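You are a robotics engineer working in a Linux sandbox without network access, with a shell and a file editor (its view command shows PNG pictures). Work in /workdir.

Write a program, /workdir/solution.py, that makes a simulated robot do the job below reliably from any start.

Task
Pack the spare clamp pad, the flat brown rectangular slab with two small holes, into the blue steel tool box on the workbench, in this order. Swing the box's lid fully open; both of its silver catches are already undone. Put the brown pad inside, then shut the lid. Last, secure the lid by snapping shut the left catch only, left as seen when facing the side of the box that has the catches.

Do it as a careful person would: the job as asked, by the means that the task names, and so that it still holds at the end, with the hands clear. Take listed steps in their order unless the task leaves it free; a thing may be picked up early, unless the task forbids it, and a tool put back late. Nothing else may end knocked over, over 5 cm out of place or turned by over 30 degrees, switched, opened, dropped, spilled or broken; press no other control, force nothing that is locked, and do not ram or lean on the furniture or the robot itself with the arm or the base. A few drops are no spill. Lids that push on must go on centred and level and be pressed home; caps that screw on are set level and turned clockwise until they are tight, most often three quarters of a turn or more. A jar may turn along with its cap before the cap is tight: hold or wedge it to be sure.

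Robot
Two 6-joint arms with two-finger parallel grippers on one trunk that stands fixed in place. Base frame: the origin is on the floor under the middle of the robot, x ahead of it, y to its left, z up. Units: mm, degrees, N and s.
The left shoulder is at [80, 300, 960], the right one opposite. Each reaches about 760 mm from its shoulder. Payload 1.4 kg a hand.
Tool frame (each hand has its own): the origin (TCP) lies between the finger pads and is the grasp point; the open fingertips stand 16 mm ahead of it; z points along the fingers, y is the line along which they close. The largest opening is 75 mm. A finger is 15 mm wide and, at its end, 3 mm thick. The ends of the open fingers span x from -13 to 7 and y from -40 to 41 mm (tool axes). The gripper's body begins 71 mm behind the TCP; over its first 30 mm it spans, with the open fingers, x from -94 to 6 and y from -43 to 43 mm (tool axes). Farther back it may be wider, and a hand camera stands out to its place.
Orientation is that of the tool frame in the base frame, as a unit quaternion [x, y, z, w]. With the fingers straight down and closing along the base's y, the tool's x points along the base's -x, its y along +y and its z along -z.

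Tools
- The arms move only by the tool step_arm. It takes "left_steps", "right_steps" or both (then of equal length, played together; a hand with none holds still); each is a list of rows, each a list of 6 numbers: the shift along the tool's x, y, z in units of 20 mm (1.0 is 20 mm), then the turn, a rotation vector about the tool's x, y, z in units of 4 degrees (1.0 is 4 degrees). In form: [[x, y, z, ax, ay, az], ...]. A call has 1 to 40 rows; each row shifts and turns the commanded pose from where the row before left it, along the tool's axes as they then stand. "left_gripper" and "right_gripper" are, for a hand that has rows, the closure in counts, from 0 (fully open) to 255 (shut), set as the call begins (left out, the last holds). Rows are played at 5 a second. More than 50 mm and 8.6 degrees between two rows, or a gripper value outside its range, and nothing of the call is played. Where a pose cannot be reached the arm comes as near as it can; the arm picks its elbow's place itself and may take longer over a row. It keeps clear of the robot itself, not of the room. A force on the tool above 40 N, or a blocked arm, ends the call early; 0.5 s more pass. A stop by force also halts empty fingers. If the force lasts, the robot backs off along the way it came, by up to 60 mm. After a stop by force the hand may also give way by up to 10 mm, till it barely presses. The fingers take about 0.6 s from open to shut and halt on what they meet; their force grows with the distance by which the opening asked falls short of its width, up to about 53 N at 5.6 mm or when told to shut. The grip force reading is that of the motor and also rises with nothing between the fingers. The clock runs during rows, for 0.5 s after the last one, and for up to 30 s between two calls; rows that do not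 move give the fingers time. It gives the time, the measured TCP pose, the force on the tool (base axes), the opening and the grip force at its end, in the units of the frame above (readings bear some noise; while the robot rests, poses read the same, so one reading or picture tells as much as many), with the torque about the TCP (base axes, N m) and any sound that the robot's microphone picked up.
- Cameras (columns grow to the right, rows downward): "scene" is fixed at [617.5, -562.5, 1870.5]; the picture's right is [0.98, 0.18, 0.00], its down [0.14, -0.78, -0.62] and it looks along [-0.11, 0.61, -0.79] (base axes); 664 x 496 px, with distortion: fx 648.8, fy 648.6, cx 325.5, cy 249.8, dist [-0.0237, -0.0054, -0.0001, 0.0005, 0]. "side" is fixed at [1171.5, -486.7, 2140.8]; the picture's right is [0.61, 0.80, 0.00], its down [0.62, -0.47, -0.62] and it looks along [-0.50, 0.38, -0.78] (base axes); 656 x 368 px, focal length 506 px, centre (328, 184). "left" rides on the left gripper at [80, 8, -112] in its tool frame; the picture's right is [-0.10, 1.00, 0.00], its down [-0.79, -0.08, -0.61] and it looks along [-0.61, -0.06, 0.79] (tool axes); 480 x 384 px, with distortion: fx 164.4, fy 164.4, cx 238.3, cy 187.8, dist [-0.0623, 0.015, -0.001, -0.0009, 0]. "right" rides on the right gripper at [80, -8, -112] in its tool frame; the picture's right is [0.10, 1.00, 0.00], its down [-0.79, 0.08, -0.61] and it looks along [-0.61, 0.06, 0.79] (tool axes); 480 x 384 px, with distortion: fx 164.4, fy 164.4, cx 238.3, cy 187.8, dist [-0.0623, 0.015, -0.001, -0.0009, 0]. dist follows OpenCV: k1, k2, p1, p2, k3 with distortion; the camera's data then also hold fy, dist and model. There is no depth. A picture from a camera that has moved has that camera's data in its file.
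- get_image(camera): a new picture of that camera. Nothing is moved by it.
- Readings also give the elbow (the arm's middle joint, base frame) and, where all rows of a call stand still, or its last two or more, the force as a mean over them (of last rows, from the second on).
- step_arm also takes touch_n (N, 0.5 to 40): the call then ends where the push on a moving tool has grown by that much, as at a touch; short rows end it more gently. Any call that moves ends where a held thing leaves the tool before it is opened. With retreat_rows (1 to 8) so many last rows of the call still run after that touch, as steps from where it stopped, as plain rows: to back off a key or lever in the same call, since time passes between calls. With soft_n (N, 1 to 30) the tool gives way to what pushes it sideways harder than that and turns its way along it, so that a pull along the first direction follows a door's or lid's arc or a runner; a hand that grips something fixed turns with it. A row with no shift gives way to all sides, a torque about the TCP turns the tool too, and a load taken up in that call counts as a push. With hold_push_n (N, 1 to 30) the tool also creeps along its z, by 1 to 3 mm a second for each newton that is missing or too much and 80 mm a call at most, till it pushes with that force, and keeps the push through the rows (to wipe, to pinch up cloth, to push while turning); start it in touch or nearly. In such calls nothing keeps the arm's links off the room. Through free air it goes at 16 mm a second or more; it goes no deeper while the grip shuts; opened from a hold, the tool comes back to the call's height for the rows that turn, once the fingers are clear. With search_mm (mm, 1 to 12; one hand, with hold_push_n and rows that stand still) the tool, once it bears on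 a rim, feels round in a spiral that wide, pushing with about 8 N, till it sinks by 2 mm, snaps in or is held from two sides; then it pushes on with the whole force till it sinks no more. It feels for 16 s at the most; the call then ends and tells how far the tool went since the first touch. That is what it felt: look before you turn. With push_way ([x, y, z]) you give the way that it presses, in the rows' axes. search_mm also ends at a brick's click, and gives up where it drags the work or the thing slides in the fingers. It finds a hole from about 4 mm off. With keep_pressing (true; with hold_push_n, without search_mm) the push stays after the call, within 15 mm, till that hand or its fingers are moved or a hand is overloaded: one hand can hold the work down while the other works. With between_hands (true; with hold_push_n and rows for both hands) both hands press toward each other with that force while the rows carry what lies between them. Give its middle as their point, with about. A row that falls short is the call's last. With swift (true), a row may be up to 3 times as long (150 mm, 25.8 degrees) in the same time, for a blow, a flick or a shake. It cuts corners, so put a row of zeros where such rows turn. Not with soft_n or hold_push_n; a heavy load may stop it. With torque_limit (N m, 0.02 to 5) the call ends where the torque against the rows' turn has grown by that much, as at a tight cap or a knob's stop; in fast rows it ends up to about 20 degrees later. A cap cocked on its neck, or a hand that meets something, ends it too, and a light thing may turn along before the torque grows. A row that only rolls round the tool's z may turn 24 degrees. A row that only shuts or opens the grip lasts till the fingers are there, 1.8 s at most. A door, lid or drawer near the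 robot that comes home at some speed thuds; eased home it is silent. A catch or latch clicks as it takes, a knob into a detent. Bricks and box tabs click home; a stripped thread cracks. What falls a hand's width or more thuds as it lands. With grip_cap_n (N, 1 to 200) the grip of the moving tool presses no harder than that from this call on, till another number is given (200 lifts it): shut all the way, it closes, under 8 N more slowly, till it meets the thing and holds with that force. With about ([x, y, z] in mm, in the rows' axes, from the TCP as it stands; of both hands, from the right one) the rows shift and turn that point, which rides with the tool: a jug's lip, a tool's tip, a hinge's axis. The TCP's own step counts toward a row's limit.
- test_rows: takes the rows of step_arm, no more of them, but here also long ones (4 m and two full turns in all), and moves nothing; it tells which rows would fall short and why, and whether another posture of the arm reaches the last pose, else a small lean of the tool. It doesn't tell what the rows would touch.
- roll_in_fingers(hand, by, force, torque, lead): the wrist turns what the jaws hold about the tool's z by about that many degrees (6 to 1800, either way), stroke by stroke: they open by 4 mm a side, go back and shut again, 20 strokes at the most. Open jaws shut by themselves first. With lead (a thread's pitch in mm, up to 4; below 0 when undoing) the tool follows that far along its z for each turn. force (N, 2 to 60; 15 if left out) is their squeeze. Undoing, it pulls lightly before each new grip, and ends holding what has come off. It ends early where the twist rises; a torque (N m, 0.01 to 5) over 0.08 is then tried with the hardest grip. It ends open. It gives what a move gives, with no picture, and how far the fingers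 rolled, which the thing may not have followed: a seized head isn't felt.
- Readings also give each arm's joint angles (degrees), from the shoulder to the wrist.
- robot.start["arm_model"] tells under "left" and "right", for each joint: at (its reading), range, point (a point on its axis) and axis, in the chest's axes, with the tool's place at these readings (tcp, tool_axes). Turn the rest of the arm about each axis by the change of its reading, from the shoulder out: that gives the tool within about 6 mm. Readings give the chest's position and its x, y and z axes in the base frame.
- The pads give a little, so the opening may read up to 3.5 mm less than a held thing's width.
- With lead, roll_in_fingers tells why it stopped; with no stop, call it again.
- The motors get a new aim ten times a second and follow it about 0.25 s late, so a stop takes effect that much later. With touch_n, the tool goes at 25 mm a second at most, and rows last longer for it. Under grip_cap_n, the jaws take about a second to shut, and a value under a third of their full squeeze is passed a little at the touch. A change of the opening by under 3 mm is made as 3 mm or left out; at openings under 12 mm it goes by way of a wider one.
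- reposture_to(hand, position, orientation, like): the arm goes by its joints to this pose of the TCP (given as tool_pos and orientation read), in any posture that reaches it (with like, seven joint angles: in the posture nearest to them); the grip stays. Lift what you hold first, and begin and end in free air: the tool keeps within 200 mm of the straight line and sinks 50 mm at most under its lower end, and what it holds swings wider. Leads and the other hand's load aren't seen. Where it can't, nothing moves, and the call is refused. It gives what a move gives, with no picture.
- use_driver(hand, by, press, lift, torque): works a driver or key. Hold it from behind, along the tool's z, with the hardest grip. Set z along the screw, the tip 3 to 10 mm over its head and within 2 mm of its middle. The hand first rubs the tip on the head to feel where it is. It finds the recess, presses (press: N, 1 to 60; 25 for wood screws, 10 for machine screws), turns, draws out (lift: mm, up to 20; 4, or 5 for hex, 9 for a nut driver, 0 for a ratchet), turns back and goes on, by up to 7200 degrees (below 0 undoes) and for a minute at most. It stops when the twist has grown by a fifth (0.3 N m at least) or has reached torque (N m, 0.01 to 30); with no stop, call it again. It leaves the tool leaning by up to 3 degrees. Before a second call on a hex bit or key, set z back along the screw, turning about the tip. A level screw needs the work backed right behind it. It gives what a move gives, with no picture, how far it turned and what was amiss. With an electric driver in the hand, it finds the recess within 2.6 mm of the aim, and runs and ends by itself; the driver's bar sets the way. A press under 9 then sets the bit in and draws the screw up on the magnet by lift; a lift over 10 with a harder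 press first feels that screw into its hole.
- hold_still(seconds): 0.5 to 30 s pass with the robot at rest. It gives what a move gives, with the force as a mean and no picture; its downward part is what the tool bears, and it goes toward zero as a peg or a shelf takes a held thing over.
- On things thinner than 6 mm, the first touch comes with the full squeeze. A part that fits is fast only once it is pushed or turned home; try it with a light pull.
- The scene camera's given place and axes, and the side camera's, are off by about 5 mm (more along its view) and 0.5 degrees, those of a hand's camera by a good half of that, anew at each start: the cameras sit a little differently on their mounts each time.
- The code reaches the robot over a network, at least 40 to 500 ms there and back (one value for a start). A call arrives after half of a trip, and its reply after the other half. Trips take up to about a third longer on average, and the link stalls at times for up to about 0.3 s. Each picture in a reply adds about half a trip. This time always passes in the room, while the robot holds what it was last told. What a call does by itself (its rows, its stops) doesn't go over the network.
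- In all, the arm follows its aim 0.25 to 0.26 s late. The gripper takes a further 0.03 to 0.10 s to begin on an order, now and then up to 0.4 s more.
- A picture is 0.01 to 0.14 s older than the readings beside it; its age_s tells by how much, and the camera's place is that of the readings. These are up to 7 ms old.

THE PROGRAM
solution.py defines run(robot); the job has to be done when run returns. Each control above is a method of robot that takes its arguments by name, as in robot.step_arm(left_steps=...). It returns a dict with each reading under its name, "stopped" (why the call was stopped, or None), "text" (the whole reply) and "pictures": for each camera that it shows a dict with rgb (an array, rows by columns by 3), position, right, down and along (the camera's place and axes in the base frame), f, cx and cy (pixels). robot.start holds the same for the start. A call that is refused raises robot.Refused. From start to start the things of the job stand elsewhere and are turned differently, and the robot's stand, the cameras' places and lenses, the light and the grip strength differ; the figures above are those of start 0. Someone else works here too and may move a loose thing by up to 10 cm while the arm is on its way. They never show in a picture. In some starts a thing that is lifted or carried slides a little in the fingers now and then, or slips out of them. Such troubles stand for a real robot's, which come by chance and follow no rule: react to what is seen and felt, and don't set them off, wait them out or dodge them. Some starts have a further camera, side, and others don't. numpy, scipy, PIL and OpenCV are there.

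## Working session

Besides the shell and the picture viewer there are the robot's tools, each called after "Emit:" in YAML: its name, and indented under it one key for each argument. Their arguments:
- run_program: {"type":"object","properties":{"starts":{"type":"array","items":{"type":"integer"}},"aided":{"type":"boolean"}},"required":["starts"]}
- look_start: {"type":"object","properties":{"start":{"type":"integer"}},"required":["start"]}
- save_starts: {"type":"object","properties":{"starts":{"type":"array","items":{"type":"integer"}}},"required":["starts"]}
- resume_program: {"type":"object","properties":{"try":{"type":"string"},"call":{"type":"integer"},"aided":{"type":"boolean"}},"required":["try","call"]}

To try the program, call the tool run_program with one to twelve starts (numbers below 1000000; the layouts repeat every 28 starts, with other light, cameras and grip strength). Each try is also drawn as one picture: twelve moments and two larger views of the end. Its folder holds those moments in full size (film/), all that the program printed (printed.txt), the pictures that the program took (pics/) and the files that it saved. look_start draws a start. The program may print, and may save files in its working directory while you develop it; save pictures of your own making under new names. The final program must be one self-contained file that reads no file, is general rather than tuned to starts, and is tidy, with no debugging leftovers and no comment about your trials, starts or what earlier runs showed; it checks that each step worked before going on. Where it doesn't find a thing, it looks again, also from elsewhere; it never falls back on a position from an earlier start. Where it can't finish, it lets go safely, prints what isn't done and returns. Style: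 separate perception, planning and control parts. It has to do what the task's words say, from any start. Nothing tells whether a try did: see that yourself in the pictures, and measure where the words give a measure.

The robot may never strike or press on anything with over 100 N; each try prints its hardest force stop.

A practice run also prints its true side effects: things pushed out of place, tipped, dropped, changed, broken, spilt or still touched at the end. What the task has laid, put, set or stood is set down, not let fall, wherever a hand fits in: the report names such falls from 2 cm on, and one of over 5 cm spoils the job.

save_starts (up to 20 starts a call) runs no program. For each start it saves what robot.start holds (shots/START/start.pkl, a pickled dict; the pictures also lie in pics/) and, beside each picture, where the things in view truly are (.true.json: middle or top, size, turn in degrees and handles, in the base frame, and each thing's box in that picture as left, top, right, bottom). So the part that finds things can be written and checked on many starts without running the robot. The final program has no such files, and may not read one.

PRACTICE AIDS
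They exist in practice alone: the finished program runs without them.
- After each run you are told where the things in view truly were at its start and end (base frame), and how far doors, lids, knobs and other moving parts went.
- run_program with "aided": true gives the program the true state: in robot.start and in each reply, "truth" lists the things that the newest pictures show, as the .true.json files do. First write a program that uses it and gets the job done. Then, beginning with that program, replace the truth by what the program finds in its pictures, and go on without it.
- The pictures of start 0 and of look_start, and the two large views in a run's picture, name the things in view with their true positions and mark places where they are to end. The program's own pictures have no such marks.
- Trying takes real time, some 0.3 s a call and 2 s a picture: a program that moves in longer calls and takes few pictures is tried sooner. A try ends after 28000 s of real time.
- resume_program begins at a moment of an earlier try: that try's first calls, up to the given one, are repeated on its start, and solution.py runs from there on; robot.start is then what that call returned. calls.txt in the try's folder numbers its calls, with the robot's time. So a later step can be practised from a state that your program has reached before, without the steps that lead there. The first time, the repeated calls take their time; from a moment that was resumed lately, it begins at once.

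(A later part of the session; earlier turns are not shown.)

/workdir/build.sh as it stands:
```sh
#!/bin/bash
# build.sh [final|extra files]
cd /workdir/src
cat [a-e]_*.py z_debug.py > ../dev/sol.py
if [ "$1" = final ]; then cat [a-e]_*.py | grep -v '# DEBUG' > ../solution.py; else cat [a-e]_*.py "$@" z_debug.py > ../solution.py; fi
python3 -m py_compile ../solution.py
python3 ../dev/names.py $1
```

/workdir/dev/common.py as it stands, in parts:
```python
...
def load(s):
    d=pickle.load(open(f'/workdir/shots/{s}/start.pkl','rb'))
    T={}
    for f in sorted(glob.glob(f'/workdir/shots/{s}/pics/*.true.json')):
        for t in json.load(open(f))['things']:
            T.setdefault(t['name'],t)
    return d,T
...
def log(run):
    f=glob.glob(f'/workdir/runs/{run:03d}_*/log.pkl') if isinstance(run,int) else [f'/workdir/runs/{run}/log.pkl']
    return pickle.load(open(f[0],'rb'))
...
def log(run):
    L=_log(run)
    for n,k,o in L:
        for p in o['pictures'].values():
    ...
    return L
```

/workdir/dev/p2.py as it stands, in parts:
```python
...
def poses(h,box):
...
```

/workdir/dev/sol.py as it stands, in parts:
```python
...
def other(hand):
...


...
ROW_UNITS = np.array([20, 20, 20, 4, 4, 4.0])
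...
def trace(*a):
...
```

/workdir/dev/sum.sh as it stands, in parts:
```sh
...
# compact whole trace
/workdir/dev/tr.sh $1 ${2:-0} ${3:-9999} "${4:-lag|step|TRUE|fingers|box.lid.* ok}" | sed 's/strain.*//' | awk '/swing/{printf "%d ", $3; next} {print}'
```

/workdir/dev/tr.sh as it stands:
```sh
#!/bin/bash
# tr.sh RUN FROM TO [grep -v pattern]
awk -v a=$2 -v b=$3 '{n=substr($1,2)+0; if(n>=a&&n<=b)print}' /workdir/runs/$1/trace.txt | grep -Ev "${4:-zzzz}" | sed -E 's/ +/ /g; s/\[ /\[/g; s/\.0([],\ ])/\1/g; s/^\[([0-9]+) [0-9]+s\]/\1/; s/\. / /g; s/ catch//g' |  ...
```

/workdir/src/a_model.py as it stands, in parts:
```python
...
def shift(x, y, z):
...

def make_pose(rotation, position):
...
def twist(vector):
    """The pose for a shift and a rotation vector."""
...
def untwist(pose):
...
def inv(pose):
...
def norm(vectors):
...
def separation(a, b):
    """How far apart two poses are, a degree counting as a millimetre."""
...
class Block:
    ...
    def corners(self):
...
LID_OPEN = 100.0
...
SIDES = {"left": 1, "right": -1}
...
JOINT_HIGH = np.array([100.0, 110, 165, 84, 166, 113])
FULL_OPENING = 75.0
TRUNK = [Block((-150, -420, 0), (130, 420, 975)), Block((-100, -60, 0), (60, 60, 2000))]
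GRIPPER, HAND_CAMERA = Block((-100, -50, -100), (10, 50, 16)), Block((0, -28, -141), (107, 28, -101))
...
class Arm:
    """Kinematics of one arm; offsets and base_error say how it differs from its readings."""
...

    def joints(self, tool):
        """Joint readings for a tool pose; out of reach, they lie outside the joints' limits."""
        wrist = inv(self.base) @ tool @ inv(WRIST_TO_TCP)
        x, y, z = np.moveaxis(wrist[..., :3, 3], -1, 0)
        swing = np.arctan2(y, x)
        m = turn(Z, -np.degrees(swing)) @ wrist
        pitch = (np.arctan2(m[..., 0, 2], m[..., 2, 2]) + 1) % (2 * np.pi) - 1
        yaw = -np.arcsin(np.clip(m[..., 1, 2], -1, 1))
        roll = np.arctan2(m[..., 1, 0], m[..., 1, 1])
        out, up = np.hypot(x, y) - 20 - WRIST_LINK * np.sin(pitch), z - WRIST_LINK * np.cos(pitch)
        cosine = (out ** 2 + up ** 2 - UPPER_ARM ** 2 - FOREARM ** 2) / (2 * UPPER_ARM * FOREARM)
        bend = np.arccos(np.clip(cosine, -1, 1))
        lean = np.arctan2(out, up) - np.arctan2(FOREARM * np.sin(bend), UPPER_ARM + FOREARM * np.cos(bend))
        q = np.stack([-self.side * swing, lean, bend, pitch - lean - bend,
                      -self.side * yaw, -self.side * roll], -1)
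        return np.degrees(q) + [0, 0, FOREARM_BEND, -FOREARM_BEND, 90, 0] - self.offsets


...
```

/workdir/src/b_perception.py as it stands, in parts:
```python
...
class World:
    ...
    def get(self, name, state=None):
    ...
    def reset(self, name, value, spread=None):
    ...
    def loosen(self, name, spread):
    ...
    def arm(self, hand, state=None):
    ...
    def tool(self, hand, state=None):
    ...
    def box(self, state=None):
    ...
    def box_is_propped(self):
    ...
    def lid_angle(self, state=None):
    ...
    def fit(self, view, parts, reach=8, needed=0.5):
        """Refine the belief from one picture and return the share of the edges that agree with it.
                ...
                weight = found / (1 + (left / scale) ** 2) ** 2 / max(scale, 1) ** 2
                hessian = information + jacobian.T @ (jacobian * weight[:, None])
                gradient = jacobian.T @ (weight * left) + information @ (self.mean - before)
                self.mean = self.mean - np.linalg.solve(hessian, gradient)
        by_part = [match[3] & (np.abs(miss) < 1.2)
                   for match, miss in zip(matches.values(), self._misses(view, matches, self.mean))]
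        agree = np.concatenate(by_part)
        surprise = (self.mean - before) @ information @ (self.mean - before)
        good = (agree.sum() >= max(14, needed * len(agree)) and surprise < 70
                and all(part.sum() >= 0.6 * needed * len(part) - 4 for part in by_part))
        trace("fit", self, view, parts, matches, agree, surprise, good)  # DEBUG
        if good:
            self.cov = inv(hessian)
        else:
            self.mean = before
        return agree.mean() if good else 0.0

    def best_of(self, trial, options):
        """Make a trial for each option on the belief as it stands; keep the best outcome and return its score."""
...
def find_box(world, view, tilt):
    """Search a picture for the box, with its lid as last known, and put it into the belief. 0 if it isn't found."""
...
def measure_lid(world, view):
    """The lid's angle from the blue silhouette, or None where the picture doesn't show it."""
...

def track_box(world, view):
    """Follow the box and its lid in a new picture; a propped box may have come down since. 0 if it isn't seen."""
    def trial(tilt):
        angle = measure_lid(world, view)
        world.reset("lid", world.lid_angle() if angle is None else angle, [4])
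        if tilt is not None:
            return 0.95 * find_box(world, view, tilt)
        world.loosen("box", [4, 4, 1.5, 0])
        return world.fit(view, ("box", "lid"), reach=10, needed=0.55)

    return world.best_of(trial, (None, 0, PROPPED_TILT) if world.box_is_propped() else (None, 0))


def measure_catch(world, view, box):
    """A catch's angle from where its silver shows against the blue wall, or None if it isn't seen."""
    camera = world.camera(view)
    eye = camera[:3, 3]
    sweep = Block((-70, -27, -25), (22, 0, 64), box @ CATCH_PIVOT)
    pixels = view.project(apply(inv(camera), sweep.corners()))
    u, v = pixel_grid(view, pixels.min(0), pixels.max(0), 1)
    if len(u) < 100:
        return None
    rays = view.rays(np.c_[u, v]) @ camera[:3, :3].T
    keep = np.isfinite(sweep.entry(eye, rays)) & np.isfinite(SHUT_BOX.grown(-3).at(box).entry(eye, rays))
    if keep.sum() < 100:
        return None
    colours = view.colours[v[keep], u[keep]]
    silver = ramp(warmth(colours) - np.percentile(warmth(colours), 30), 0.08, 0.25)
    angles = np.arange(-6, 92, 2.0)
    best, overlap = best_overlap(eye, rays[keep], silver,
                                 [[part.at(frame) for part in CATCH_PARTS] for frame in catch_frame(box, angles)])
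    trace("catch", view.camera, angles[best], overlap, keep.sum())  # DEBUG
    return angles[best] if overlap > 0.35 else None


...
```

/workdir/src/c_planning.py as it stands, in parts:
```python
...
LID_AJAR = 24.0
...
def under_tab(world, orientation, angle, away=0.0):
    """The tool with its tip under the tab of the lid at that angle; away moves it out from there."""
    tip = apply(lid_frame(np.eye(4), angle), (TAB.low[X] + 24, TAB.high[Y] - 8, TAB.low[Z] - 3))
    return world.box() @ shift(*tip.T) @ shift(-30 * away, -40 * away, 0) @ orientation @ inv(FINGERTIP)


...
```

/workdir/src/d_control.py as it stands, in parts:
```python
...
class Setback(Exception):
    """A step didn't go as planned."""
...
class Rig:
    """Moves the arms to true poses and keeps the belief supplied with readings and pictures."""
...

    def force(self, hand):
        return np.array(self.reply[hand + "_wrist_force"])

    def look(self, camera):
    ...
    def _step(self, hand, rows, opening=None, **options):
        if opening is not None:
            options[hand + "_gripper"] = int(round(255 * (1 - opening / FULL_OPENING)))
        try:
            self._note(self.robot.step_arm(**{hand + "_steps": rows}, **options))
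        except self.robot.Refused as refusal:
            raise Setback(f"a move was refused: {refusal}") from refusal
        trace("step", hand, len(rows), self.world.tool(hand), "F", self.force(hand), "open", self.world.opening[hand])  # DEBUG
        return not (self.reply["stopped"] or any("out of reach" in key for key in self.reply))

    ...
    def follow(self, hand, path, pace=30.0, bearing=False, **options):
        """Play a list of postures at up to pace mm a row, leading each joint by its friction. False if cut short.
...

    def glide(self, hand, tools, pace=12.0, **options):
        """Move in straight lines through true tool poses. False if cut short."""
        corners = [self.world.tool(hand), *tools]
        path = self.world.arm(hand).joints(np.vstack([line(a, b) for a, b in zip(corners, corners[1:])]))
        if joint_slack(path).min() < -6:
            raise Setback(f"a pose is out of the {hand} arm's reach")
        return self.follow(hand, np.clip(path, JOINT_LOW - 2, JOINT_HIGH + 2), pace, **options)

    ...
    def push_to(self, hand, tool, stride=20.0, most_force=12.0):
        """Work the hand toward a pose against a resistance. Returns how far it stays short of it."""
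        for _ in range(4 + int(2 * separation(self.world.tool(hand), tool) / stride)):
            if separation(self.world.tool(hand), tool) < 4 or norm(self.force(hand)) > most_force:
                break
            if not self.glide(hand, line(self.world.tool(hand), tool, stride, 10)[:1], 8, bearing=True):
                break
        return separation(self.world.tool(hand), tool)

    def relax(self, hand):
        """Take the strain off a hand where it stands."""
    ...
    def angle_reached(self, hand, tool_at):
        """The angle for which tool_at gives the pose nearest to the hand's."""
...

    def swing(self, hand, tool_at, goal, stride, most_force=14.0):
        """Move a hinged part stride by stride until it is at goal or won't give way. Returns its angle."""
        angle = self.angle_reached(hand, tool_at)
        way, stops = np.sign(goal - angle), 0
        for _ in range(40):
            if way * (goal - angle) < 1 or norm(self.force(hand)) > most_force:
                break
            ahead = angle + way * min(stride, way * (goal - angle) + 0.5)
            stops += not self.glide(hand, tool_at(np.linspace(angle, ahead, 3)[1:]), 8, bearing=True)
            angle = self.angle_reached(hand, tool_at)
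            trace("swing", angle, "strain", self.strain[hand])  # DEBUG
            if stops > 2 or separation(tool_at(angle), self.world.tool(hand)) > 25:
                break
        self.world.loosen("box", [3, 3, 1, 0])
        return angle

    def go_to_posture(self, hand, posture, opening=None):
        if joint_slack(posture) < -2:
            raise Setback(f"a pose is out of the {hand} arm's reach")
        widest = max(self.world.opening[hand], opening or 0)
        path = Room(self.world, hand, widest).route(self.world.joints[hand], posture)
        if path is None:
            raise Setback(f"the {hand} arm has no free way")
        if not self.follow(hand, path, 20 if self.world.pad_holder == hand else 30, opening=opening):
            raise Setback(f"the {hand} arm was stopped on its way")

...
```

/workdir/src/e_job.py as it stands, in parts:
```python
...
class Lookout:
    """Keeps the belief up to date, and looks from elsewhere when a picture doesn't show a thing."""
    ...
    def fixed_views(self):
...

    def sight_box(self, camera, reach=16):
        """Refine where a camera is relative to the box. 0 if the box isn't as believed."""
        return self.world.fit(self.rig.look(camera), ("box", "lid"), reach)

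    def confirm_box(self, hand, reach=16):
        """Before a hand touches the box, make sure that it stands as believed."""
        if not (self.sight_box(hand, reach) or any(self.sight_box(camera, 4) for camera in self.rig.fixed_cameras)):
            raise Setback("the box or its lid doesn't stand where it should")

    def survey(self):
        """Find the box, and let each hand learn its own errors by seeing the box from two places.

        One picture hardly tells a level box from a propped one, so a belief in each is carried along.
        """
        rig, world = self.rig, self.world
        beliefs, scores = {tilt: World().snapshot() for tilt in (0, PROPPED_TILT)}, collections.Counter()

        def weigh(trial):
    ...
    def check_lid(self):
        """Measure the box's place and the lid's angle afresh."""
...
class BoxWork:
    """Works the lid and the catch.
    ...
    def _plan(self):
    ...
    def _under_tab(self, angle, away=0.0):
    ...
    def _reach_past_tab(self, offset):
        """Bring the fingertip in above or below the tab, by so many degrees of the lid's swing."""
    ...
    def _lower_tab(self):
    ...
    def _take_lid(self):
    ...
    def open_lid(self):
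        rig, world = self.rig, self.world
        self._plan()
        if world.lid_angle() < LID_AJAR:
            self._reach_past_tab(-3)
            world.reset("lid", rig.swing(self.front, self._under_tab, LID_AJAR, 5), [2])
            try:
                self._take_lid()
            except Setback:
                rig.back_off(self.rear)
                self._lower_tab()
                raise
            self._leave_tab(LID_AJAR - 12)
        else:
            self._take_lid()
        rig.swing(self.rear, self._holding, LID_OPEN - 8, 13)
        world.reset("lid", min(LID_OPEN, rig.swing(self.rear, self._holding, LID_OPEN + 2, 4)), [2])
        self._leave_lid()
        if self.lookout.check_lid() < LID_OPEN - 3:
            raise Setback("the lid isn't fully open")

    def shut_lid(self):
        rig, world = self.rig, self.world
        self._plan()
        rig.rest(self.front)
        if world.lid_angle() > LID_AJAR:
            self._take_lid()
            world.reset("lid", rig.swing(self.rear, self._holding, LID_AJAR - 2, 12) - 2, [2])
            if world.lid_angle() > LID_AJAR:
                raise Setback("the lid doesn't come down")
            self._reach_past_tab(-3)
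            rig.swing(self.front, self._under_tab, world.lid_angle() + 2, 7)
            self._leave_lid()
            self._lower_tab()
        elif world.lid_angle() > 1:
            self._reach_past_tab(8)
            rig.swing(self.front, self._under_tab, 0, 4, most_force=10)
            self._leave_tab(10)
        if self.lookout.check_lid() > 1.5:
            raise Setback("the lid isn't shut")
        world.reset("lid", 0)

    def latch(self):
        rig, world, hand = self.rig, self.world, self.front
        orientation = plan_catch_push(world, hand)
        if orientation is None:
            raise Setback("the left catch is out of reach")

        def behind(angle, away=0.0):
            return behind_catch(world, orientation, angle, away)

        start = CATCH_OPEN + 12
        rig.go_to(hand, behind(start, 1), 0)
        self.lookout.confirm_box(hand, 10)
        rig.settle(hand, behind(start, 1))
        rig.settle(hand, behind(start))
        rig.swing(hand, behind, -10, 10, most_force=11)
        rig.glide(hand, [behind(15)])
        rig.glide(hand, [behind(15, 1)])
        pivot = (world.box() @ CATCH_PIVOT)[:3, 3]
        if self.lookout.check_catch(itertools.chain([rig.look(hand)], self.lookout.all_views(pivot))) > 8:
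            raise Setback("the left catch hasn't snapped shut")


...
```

View /workdir/runs/014_start4/film.png

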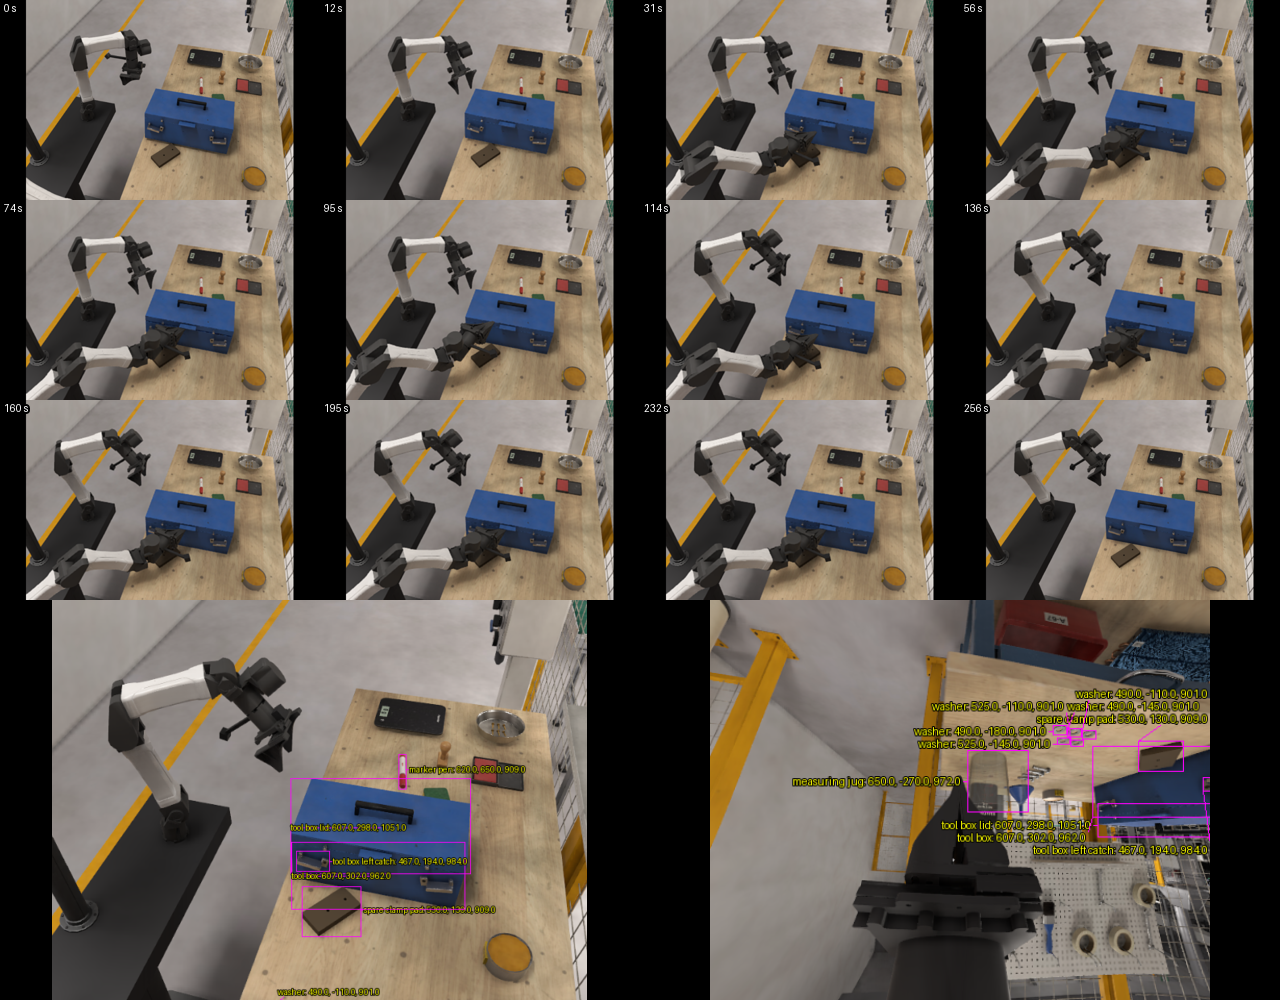

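```bash
cd /workdir/dev; cat > t16.py <<'E'
from common import *; from sol import *
import sys
def P(o,h): return make_pose(Rotation.from_quat(o[h+'_orientation']),o[h+'_tool_pos'])
for run in sys.argv[1:]:
    L=pickle.load(open(f'/workdir/runs/{run}/log.pkl','rb')); C={h:P(L[0][2],h) for h in SIDES}; M=dict(C); t=0; print(run)
    for i,(n,k,o) in enumerate(L):
        for h in SIDES:
            if h+'_steps' in k:
                c0=C[h]
                for r in k[h+'_steps']: C[h]=C[h]@twist(np.array(r)*ROW_UNITS)
                b=o['stopped'] and 'blocked' in o['stopped']; m=M[h] if b else P(o,h); d=(C[h]-c0)[:3,3]
                e=untwist(inv(m)@C[h]); prog=(P(o,h)-M[h])[:3,3]@d/(norm(d)+1e-9)
                if b or (norm(e[:3])>42 and prog<12): print(i,h[0],'BLOCK' if b else '     ','lag',int(norm(e[:3])),'cmd',int(norm(d)),'prog %.1f'%prog,'rot %.1f'%norm(untwist(inv(M[h])@P(o,h))[3:]),'extra %.2f'%(o['clock']-t-0.2*len(k[h+'_steps'])),'F',int(norm(np.array(o[h+'_wrist_force']))))
                M[h]=P(o,h)
                if o['stopped']: C[h]=M[h]
        t=o.get('clock',t)
E
python3 t16.py 013_start0 014_start4 | head -64; python3 t16.py 014_start6 014_start24 011_start0 011_start2
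```

```text
013_start0
17 r BLOCK lag 121 cmd 119 prog -2.2 rot 22.5 extra 1.20 F 0
21 r BLOCK lag 116 cmd 120 prog -0.8 rot 23.0 extra 1.20 F 1
27 r BLOCK lag 114 cmd 125 prog 3.2 rot 22.9 extra 1.30 F 1
37 r       lag 42 cmd 9 prog 0.9 rot 1.5 extra 0.80 F 7
38 r       lag 51 cmd 9 prog 0.6 rot 1.7 extra 0.70 F 7
39 r       lag 59 cmd 9 prog 0.9 rot 1.4 extra 0.80 F 7
40 r       lag 68 cmd 9 prog 0.6 rot 1.7 extra 0.80 F 8
41 r       lag 76 cmd 9 prog 1.0 rot 1.2 extra 0.80 F 8
42 r BLOCK lag 84 cmd 9 prog -8.2 rot 3.4 extra 1.30 F 0
49 r       lag 46 cmd 24 prog 2.4 rot 4.6 extra 0.80 F 8
50 r       lag 70 cmd 25 prog 1.7 rot 4.1 extra 0.80 F 8
51 r BLOCK lag 94 cmd 25 prog -8.6 rot 6.5 extra 1.30 F 1
57 r BLOCK lag 121 cmd 119 prog -34.6 rot 27.2 extra 1.30 F 1
63 r BLOCK lag 115 cmd 119 prog -28.4 rot 26.4 extra 1.30 F 1
69 r BLOCK lag 121 cmd 124 prog -27.8 rot 27.3 extra 1.30 F 1
79 r       lag 50 cmd 9 prog -1.5 rot 1.8 extra 0.70 F 9
80 r       lag 61 cmd 9 prog -1.8 rot 2.0 extra 0.80 F 12
81 r       lag 71 cmd 9 prog -1.4 rot 1.8 extra 0.80 F 12
82 r       lag 82 cmd 9 prog -1.7 rot 1.8 extra 0.80 F 13
83 r       lag 93 cmd 9 prog -1.7 rot 1.9 extra 0.70 F 14
84 r       lag 103 cmd 9 prog -0.8 rot 1.8 extra 0.80 F 16
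85 r       lag 113 cmd 9 prog -1.3 rot 1.9 extra 0.70 F 19
93 r       lag 56 cmd 24 prog -5.0 rot 5.4 extra 0.70 F 10
94 r       lag 86 cmd 24 prog -4.9 rot 5.2 extra 0.80 F 14
95 r BLOCK lag 111 cmd 24 prog -16.0 rot 7.9 extra 1.30 F 0
014_start4
19 r       lag 48 cmd 17 prog -7.7 rot 3.2 extra 0.70 F 8
20 r       lag 64 cmd 18 prog 1.4 rot 1.8 extra 0.80 F 10
21 r BLOCK lag 82 cmd 18 prog -8.4 rot 2.2 extra 1.20 F 1
24 r BLOCK lag 55 cmd 17 prog -7.3 rot 1.7 extra 1.20 F 1
27 r       lag 45 cmd 17 prog 1.1 rot 0.9 extra 0.80 F 6
28 r BLOCK lag 63 cmd 17 prog -7.0 rot 1.9 extra 1.30 F 1
31 r       lag 54 cmd 20 prog 1.1 rot 0.7 extra 0.70 F 9
32 r BLOCK lag 75 cmd 21 prog -3.5 rot 0.7 extra 1.20 F 3
35 r       lag 54 cmd 20 prog 5.8 rot 0.4 extra 0.80 F 8
36 r BLOCK lag 75 cmd 20 prog -8.3 rot 2.7 extra 1.20 F 2
39 r       lag 54 cmd 20 prog 5.5 rot 0.8 extra 0.80 F 14
57 r       lag 52 cmd 17 prog 4.0 rot 0.6 extra 0.70 F 9
58 r BLOCK lag 69 cmd 16 prog -4.3 rot 1.5 extra 1.30 F 1
61 r       lag 47 cmd 17 prog 3.2 rot 0.3 extra 0.80 F 8
62 r BLOCK lag 65 cmd 17 prog -6.8 rot 2.0 extra 1.20 F 1
65 r       lag 47 cmd 17 prog 0.7 rot 0.1 extra 0.70 F 6
66 r       lag 60 cmd 17 prog 4.5 rot 0.7 extra 0.80 F 8
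67 r BLOCK lag 77 cmd 17 prog -6.5 rot 2.3 extra 1.20 F 1
84 r       lag 49 cmd 17 prog 7.1 rot 0.8 extra 0.80 F 7
85 r BLOCK lag 66 cmd 17 prog -9.8 rot 2.1 extra 1.20 F 2
88 r       lag 47 cmd 17 prog 2.4 rot 0.3 extra 0.80 F 10
89 r BLOCK lag 64 cmd 17 prog -4.2 rot 1.7 extra 1.20 F 0
92 r BLOCK lag 49 cmd 17 prog -6.7 rot 2.1 extra 1.30 F 1
95 r       lag 53 cmd 20 prog 0.5 rot 0.7 extra 0.70 F 6
96 r BLOCK lag 74 cmd 20 prog -3.2 rot 1.4 extra 1.30 F 2
99 r       lag 57 cmd 20 prog 1.2 rot 0.5 extra 0.70 F 9
100 r BLOCK lag 77 cmd 20 prog -3.9 rot 0.7 extra 1.20 F 2
103 r       lag 58 cmd 21 prog 1.7 rot 0.9 extra 0.80 F 14
014_start6
19 r       lag 46 cmd 18 prog 0.9 rot 0.8 extra 0.70 F 5
20 r       lag 60 cmd 17 prog 4.0 rot 0.5 extra 0.60 F 7
105 r       lag 42 cmd 9 prog 1.2 rot 1.0 extra 0.60 F 6
106 r       lag 48 cmd 8 prog 1.1 rot 0.3 extra 0.70 F 12
107 r       lag 54 cmd 6 prog 1.4 rot 0.2 extra 0.60 F 6
014_start24
18 r       lag 44 cmd 17 prog 0.8 rot 0.4 extra 1.00 F 7
19 r       lag 59 cmd 17 prog 2.4 rot 0.3 extra 0.90 F 8
24 r       lag 53 cmd 9 prog 9.7 rot 0.6 extra 0.90 F 6
138 r       lag 43 cmd 8 prog 2.2 rot 0.6 extra 1.00 F 6
139 r       lag 48 cmd 6 prog 1.2 rot 0.2 extra 0.90 F 5
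011_start0
17 r       lag 43 cmd 24 prog 1.4 rot 1.9 extra 0.80 F 5
18 r       lag 60 cmd 23 prog 7.3 rot 0.8 extra 0.80 F 8
22 r       lag 66 cmd 8 prog 7.2 rot 0.4 extra 0.80 F 7
100 r       lag 42 cmd 9 prog 0.4 rot 0.5 extra 0.80 F 4
101 r       lag 50 cmd 8 prog 0.8 rot 0.2 extra 1.10 F 6
102 r       lag 54 cmd 7 prog 3.3 rot 0.5 extra 0.80 F 6
011_start2
15 r       lag 63 cmd 24 prog 0.8 rot 1.0 extra 0.90 F 8
```

```bash
cd /workdir; python3 - <<'E'
p='/workdir/src/d_control.py'; s=open(p).read()
s=s.replace('''        """Move a hinged part stride by stride until it is at goal or won't give way. Returns its angle."""''',
'''        """Move a hinged part stride by stride until it is at goal or won't give way. Returns its angle.

        A hand slightly off its arc is left there, since correcting that against friction would shove the box.
        """''')
s=s.replace('''            stops += not self.glide(hand, tool_at(np.linspace(angle, ahead, 3)[1:]), 8, bearing=True)
''','''            aside = shift(*np.clip((self.world.tool(hand) - tool_at(angle))[:3, 3], -2.5, 2.5))
            stops += not self.glide(hand, aside @ tool_at(np.linspace(angle, ahead, 3)[1:]), 8, bearing=True)
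''')
open(p,'w').write(s)
p='/workdir/src/b_perception.py'; s=open(p).read()
s=s.replace("and surprise < 70\n","and surprise < 70 and -2 < self.lid_angle() < LID_OPEN + 3\n").replace("0.95 * find_box","0.98 * find_box")
open(p,'w').write(s)
p='/workdir/src/c_planning.py'; s=open(p).read()
s=s.replace("TAB.high[Y] - 8,","TAB.high[Y] - 10,")
open(p,'w').write(s)
p='/workdir/src/e_job.py'; s=open(p).read()
s=s.replace('''            world.reset("lid", rig.swing(self.front, self._under_tab, LID_AJAR, 5), [2])
''','''            rig.glide(self.front, self._under_tab(world.lid_angle() + np.array([0, 5, 10])) + np.array([0, 60, 80])[:, None, None] * (shift(0, 0, 1) - np.eye(4)), 8, bearing=True)
            world.reset("lid", rig.swing(self.front, self._under_tab, LID_AJAR, 12), [2])
''')
open(p,'w').write(s)
E
cat > src/p6.py <<'E'

def run(robot):
    rig=Rig(robot); w=rig.world; h='right'; L=Lookout(rig); L.survey(); B=BoxWork(rig,L); B._plan()
    K=np.array([80,80,80,18,30,15.])
    for mode,F,goal in (('model',6,12),('model',6,24),('model',7.5,8),('plain',0,30)):
        L.check_lid() if mode=='plain' else 0
        B._reach_past_tab(-3); arm=w.arm(h)
        q=arm.joints(B._under_tab(np.array([0,0,goal/2,goal])))
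        J=np.array([(arm.tool(q[0]+d)-arm.tool(q[0]))[2,3] for d in np.eye(6)*.01])*100/1000*180/np.pi
        q[1:]+=np.degrees(J*F/K)
        ok=rig.follow(h,q,8,bearing=True); a=rig.angle_reached(h,B._under_tab); s=rig.strain[h].copy()
        print(mode,F,goal,ok,a,np.degrees(J*F/K),s,'then',rig.swing(h,B._under_tab,24,12),rig.strain[h]); B._lower_tab()
E
./build.sh p6.py > /dev/null
```

```text
(no output)
```

Emit:
run_program:
  starts: [4]
  aided: true

```text
start 4: the program ran to its end; ended at 176 s after 56 calls; force stops 0; side effects: none; picture: runs/015_start4/film.png
truly, at the start (base frame, mm): tool box lid middle [604.0, 301.0, 1060.0], turned to -0.0 degrees (shut 0.0, open 100.0); spare clamp pad middle [530.0, 130.0, 909.0], turned -128.0 degrees; tool box middle [604.0, 297.0, 971.0], turned 0.0 degrees; tool box left catch middle [463.0, 193.0, 1002.0], turned to 80.0 degrees (shut 0.0, open 80.0); washer middle [490.0, -180.0, 901.0], turned -90.0 degrees; washer middle [490.0, -145.0, 901.0], turned -90.0 degrees; washer middle [490.0, -110.0, 901.0], turned -90.0 degrees; washer middle [525.0, -145.0, 901.0], turned -90.0 degrees; washer middle [525.0, -110.0, 901.0], turned -90.0 degrees; measuring jug middle [650.0, -270.0, 972.0], turned 110.0 degrees; bolt middle [670.0, -110.0, 909.0], turned -98.0 degrees; right workbench drawer middle [598.0, 1.0, 778.0], slid to 0.0 (shut 0.0, open 415.0); bolt middle [702.0, -110.0, 909.0], turned -92.0 degrees; marker pen middle [620.0, 650.0, 909.0], turned -82.0 degrees
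truly, at the end (base frame, mm): tool box lid middle [611.0, 304.0, 1051.0], turned to -0.0 degrees (shut 0.0, open 100.0); spare clamp pad middle [530.0, 130.0, 909.0], turned -128.0 degrees; tool box middle [611.0, 307.0, 962.0], turned 2.0 degrees; tool box left catch middle [473.0, 197.0, 984.0], turned to 80.0 degrees (shut 0.0, open 80.0); tool box right catch middle [755.0, 205.0, 984.0], turned to 80.0 degrees (shut 0.0, open 80.0); right workbench drawer middle [598.0, 1.0, 778.0], slid to 0.0 (shut 0.0, open 415.0); washer middle [490.0, -110.0, 901.0], turned -90.0 degrees; bolt middle [670.0, -110.0, 909.0], turned -98.0 degrees; bolt middle [702.0, -110.0, 909.0], turned -92.0 degrees; washer middle [490.0, -145.0, 901.0], turned -90.0 degrees; bolt middle [734.0, -110.0, 909.0], turned -86.0 degrees; bolt middle [766.0, -110.0, 909.0], turned -80.0 degrees; grease tin middle [910.0, 100.0, 918.0], turned -90.0 degrees; funnel middle [910.0, -70.0, 962.0], turned -90.0 degrees; marker pen middle [620.0, 650.0, 909.0], turned -82.0 degrees; sponge middle [730.0, 530.0, 916.0]
truly, parts that move: tool box lid turns from 0 (shut) to 100 (open) degrees: -0 at the start, -0 to 23.6 on the way, -0 at the end; tool box left catch turns from 0 (shut) to 80 (open) degrees: 80 at the start, 80 to 80 on the way, 80 at the end; right workbench drawer slides from 0 (shut) to 415 (open) mm: 0 at the start, 0 to 0 on the way, 0 at the end; left workbench drawer slides from 0 (shut) to 415 (open) mm: 0 at the start, 0 to 0 on the way, 0 at the end; tool box right catch turns from 0 (shut) to 80 (open) degrees: 79.9 at the start, 79.9 to 80 on the way, 80 at the end
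model 6 12 False 4.75 [-0.  -3.  -2.1 -4.6  0.  -1. ] [-0.2 -0.1  0.4 -0.3 -0.3  0.1] then 20.0 [ 0.6  0.3 -3.3 -1.  -2.3 -0.3]
model 6 24 True 36.0 [-0.  -2.9 -2.1 -4.5  0.  -1. ] [-0.1 -0.  -0.4 -0.3 -0.4 -0.4] then 36.0 [-0.1 -0.  -0.4 -0.3 -0.4 -0.4]
model 7.5 8 False 4.75 [-0.  -3.7 -2.6 -5.7  0.  -1.2] [-0.2  0.3  0.4 -0.3 -0.3  0.1] then 17.0 [ 0.5  0.2 -3.8 -1.1 -1.5 -0.3]
plain 0 30 True 19.0 [-0. -0. -0. -0.  0. -0.] [ 1.3 -1.4 -0.4 -3.9 -0.6 -0. ] then 25.0 [ 1.3 -2.8 -0.2 -6.2 -1.8 -0.6]
```

```bash
cd /workdir; dev/tr.sh 015_start4 10 56 'lag|fingers|swing|scores' | sed 's/open 0.*//; s/step right//; s/pad.*lid/lid/' | cut -c1-110; grep NOTE runs/015_start4/trace.txt | cut -c1-260 | head -3
```

```text
10  27 [554.9 146.1 1051.3 -19.6 -6.8 -89.4] F [3.4 1.5 2 ] 
11 TRUE box [604, 297, 971] 0 5 lid -0 left 80 right 79.9
11 fit right box+lid 91/92 chi 2.10 ok box [600.7 292 0.1 5 ] lid -0.00 bench 902.16
12  8 [584.8 186.4 1043.7 -20 -6.3 -90 ] F [-6.2 -6 0.6] 
13 NOTE stopped in row 20 (right hand): the arm was blocked (hand on something outside); the commanded pose is
13  20 [593.2 190.8 1074 -20.3 -4.3 -94 ] F [1.4 -0.3 0.8] 
14  9 [593.8 198.7 1093.6 -21 -5.4 -91.7] F [-0.1 -4.2 -2.4] 
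15  9 [593.6 211.2 1122.5 -21.3 -5.7 -91.2] F [-14.5 -15.3 -7.3] 
16  25 [591 200.2 1097.8 -20.8 -8 -87.6] F [10.1 7.4 -0.2] 
17  24 [585.9 187.2 1039.2 -19.7 -6.7 -89.9] F [-2.6 -2.6 1 ] 
18  8 [549.3 150.6 1047.4 -18.6 -7.5 -88.5] F [6.6 4.9 -1.5] 
19  6 [554.2 145.4 1062.6 -19.8 -8 -88.2] F [-7.6 -3.5 2.1] 
20 TRUE box [607, 301, 962] 1 0 lid -0 left 80 right 80.0
20 fit right box+lid 84/90 chi 8.11 ok box [600.8 282.2 0.6 5.1] lid -1.00 bench 902.25
21  5 [556.1 136.7 1045.9 -18.8 -7 -89.7] F [-0.7 0.7 0.9] 
22  8 [584.6 176.2 1039.5 -19 -6.7 -89.9] F [-7.6 -7.4 1.5] 
23  4 [588.4 176.6 1040.9 -19.4 -6.5 -90.2] F [-1.7 -1.7 0.4] 
24  4 [587.1 176.8 1040 -19.4 -6.4 -89.9] F [3.3 1.8 0.9] 
25 NOTE None ['heard: thud']
25  25 [575.8 198.7 1202.6 -20.9 -11.6 -82 ] F [-11.5 -11 -4.5] 
26  36 [582.1 188 1113.3 -19.8 -9 -86.1] F [6.2 5.5 0.8] 
27  35 [585.4 175.5 1056 -19.5 -7.8 -87.8] F [2.1 2.2 2.7] 
28  8 [559.5 137.5 1027.9 -18.8 -5.5 -91.5] F [6.3 4.8 -1.1] 
29  6 [552.6 135.1 1059.8 -19.3 -7.3 -88.9] F [-2.4 -2.6 1.2] 
30 TRUE box [607, 301, 962] 1 0 lid -0 left 80 right 80.0
30 fit right box+lid 78/88 chi 3.38 ok box [600.7 282.7 0.9 5.1] lid -1.74 bench 902.21
31  5 [557.2 134.6 1037.9 -18.8 -6.3 -90.2] F [-3.8 -2 1.3] 
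32  4 [557.3 136.8 1041.3 -19.2 -6.5 -89.9] F [-0.4 -0.8 -0.1] 
33  8 [586.5 175.8 1039.7 -19.1 -6.8 -89.7] F [-9.2 -8.3 0.5] 
34 NOTE stopped in row 20 (right hand): the arm was blocked (hand on something outside); the commanded pose is
34  20 [589.3 183.5 1073.3 -18.8 -4.6 -92.3] F [-0.7 -1.8 -0.5] 
35  9 [593.9 192.9 1088.9 -19 -5 -92.4] F [-7.3 -9 -3.5] 
36  9 [593.6 202.2 1110.9 -20.5 -5.3 -91.5] F [-8.7 -9.8 -5.6] 
37  24 [593.8 190.1 1074.3 -19.9 -7 -89.4] F [1.9 2.3 -3.4] 
38  23 [587.1 178.7 1042 -18.6 -7.2 -89.4] F [4.8 4.2 -1.3] 
39  8 [555.6 136.5 1061 -18.7 -8.7 -87.1] F [3.8 2.9 -2.9] 
40 step left 12 [335.5 400.7 1105.4 -179.6 41.3 179.8] F [-3 0.5 -1.4] open 75.10
41  31 [338.7 -399 1092.8 -178 39.7 179 ] F [1.8 -1.7 1.7] 
42 TRUE box [607, 301, 962] 1 0 lid -0 left 80.0
42 fit scene box+lid 115/134 chi 9.34 ok box [603.5 288.6 0.6 5.1] lid 0.76 bench 902.16
42 fit scene box+lid 176/177 chi 9.28 ok box [603.8 302 0.7 -0 ] lid -0.17 bench 902.06
42 fit scene box+lid 117/135 chi 10.49 ok box [603.8 288.6 0.6 5.1] lid -0.46 bench 901.61
43  33 [555.2 148 1034.6 -19.5 -4.4 -84.3] F [-2.5 -2.8 1 ] 
44 TRUE box [607, 301, 962] 1 0 lid -0 left 80 right 80.0
44 fit right box+lid 87/91 chi 2.16 ok box [603.9 301.8 0.7 0 ] lid -0.13 bench 902.09
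45  4 [557.1 147.7 1028 -19.2 -5.6 -84.7] F [-2.2 -1.9 -0.3] 
46  4 [560.2 145 1027.5 -19.8 -5.2 -84.9] F [-1.1 -0.4 0.1] 
47  8 [589.1 183.2 1028.8 -19.9 -4.9 -84.8] F [-5.8 -5.1 1 ] 
48  4 [591.2 184.8 1027 -19.6 -5.1 -84.8] F [-3.2 -2.8 0.4] 
49  18 [606.6 208.1 1100.7 -21.3 -2.2 -89.9] F [-5.3 -8.4 -4.1] 
50  7 [601.8 206.6 1097.5 -21.6 -3.6 -86.7] F [-4 -8.3 -5.2] 
51  7 [592.4 211.8 1112.6 -20 -4.2 -86 ] F [-3.6 -6.9 -4.5] 
52  4 [589.3 213.8 1119.5 -18.6 -4.8 -85.3] F [-7.1 -9 -4.7] 
53  6 [581.2 207.6 1114.6 -18.3 -6.7 -82.5] F [13.8 9.3 -1 ] 
54  31 [583.9 195.9 1069 -18.1 -5.7 -83.9] F [-0.9 -1.6 1.2] 
55 NOTE None ['heard: thud']
55  30 [590.5 185.3 1037.2 -19.5 -6.4 -83.1] F [0.1 1.2 -0.4] 
56  8 [561.7 144.5 1012.1 -19.5 -4.8 -85.4] F [4.6 3.5 -1.9] 
56 cpu 9.16
[13 35s] NOTE stopped in row 20 (right hand): the arm was blocked (hand on something outside); the commanded pose is now the measured one ['stopped in row 20 (right hand): the arm was blocked (hand on something outside); the commanded pose is now the measured 
[25 70s] NOTE None ['heard: thud']
[34 102s] NOTE stopped in row 20 (right hand): the arm was blocked (hand on something outside); the commanded pose is now the measured one ['stopped in row 20 (right hand): the arm was blocked (hand on something outside); the commanded pose is now the measured
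```

```bash
cd /workdir; grep -c thud runs/01[014]_*/trace.txt; python3 - <<'E'
p='/workdir/src/a_model.py'; s=open(p).read()
s=s.replace('''FULL_OPENING = 75.0
''','''JOINT_STIFFNESS = np.array([80, 80, 80, 18, 30, 15]) * 1e3  # N mm per radian
FULL_OPENING = 75.0
''')
s=s.replace('''    def joints(self, tool):
''','''    def strain(self, joints, force):
        """By how many degrees each joint lags its command while the tool exerts a force."""
        levers = (self.tool(joints + np.degrees(1e-4) * np.eye(6)) - self.tool(joints))[:, :3, 3] / 1e-4
        return np.degrees(levers @ force / JOINT_STIFFNESS)

    def joints(self, tool):
''')
open(p,'w').write(s)

p='/workdir/src/d_control.py'; s=open(p).read()
s=s.replace('''    def glide(self, hand, tools, pace=12.0, **options):
        """Move in straight lines through true tool poses. False if cut short."""''','''    def glide(self, hand, tools, pace=12.0, load=0.0, **options):
        """Move in straight lines through true tool poses, against a load in N. False if cut short."""''')
s=s.replace('''        return self.follow(hand, np.clip(path''','''        if load:
            way = (corners[-1] - corners[0])[:3, 3]
            path[1:] += Arm(hand).strain(path[0], load * way / norm(way)) - self.strain[hand]
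        return self.follow(hand, np.clip(path''')
a=s.index('    def swing('); b=s.index('    def go_to_posture(')
s=s[:a]+'''    def swing(self, hand, tool_at, goal, stride, load=0.0, most_force=20.0):
        """Move a hinged part stride by stride until it is at goal or won't give way. Returns its angle.

        load is the force expected to set it going. A hand slightly off its arc is left there,
        since correcting that against friction would shove the box.
        """
        angle = self.angle_reached(hand, tool_at)
        way, stops, under_way = np.sign(goal - angle), 0, False
        for _ in range(8 + int(2 * abs(goal - angle) / stride)):
            if way * (goal - angle) < max(1, stride / 10) or stops > 2 or self.push(hand) > most_force:
                break
            ahead = angle + way * min(stride, way * (goal - angle) + 0.5)
            aside = shift(*np.clip((self.world.tool(hand) - tool_at(angle))[:3, 3], -2.5, 2.5))
            under_way = self.glide(hand, aside @ tool_at(np.linspace(angle, ahead, 5)[1:]), 8,
                                   0 if under_way else load, bearing=True)
            angle, stops = self.angle_reached(hand, tool_at), stops + (not under_way)
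            trace("swing", angle, "strain", self.strain[hand], self.push(hand))  # DEBUG
            if separation(tool_at(angle), self.world.tool(hand)) > 25:
                break
        self.world.loosen("box", [3, 3, 1, 0])
        return angle

'''+s[b:]
s=s.replace('''    def force(self, hand):
        return np.array(self.reply[hand + "_wrist_force"])
''','''    def push(self, hand):
        """Roughly how hard a hand bears on something, from the work stored in its joints' strain."""
        arm, joints, strain = Arm(hand), self.world.joints[hand], self.strain[hand]
        lag = norm((arm.tool(joints + strain) - arm.tool(joints))[:3, 3])
        return JOINT_STIFFNESS @ np.radians(strain) ** 2 / max(lag, 25)
''').replace('"F", self.force(hand)','"F", np.array(self.reply[hand + "_wrist_force"])').replace("norm(self.force(hand)) > most_force","self.push(hand) > most_force").replace("most_force=20.0","most_force=14.0")
open(p,'w').write(s)

p='/workdir/src/b_perception.py'; s=open(p).read()
a=s.index('def track_box('); b=s.index('def measure_catch(')
s=s[:a]+'''def refit_box(world, view, reach):
    """Refine the box from a picture; a propped box may have come down since. 0 if it isn't as believed."""
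    def trial(come_down):
        if come_down:
            world.reset("box", world.get("box") * [1, 1, 1, 0], [6, 6, 2, 0.1])
            world.loosen("lid", [4 * (world.lid_angle() > 1)])
        return world.fit(view, ("box", "lid"), 2 * reach if come_down else reach)

    return world.best_of(trial, {False, world.box_is_propped()})


def track_box(world, view):
    """Follow the box and its lid, which may both have moved, in a new picture. 0 if they aren't seen."""
    def trial(anew):
        angle = measure_lid(world, view)
        world.reset("lid", world.lid_angle() if angle is None else angle, [4])
        world.loosen("box", [4, 4, 1.5, 0])
        return 0.95 * find_box(world, view, 0) if anew else refit_box(world, view, 10)

    return world.best_of(trial, (False, True))


'''+s[b:]
open(p,'w').write(s)

p='/workdir/src/e_job.py'; s=open(p).read()
a=s.index('    def sight_box('); b=s.index('    def survey(')
s=s[:a]+'''    def confirm_box(self, hand, reach=16):
        """Before a hand touches the box, refine where the two are relative to each other."""
        if self.world.box_is_propped():
            any(refit_box(self.world, view, 6) for view in self.fixed_views())
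        if not (refit_box(self.world, self.rig.look(hand), reach)
                or any(refit_box(self.world, view, 4) for view in self.fixed_views())):
            raise Setback("the box or its lid doesn't stand where it should")

'''+s[b:]
a=s.index('            rig.glide(self.front, self._under_tab(world.lid_angle() + np'); b=s.index('            try:\n                self._take_lid()')
s=s[:a]+'''            rig.swing(self.front, self._under_tab, LID_AJAR + 1, 30, load=6)
            rig.relax(self.front)
            world.reset("lid", rig.angle_reached(self.front, self._under_tab), [2])
'''+s[b:]
s=s.replace("LID_OPEN - 8, 13)","LID_OPEN - 8, 16, load=6)").replace("LID_AJAR - 2, 12) - 2","LID_AJAR - 2, 16) - 2")
s=s.replace("rig.swing(hand, behind, -10, 10, most_force=11)","rig.swing(hand, behind, -10, 10, most_force=6)")
open(p,'w').write(s)
E
sed -i "s/s\/strain\.\*\/\//s\/ strain.*\\\\] \/:\//; s/printf \"%d \", \$3/printf \"%s \", \$3/" dev/sum.sh; cat dev/sum.sh; ./build.sh
```

```text
runs/010_start7/trace.txt:0
runs/011_start0/trace.txt:0
runs/011_start1/trace.txt:0
runs/011_start2/trace.txt:1
runs/011_start4/trace.txt:2
runs/014_start24/trace.txt:0
runs/014_start4/trace.txt:1
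runs/014_start6/trace.txt:0
#!/bin/bash
# compact whole trace
/workdir/dev/tr.sh $1 ${2:-0} ${3:-9999} "${4:-lag|step|TRUE|fingers|box.lid.* ok}" | sed 's/ strain.*\] /:/' | awk '/swing/{printf "%s ", $3; next} {print}'
```

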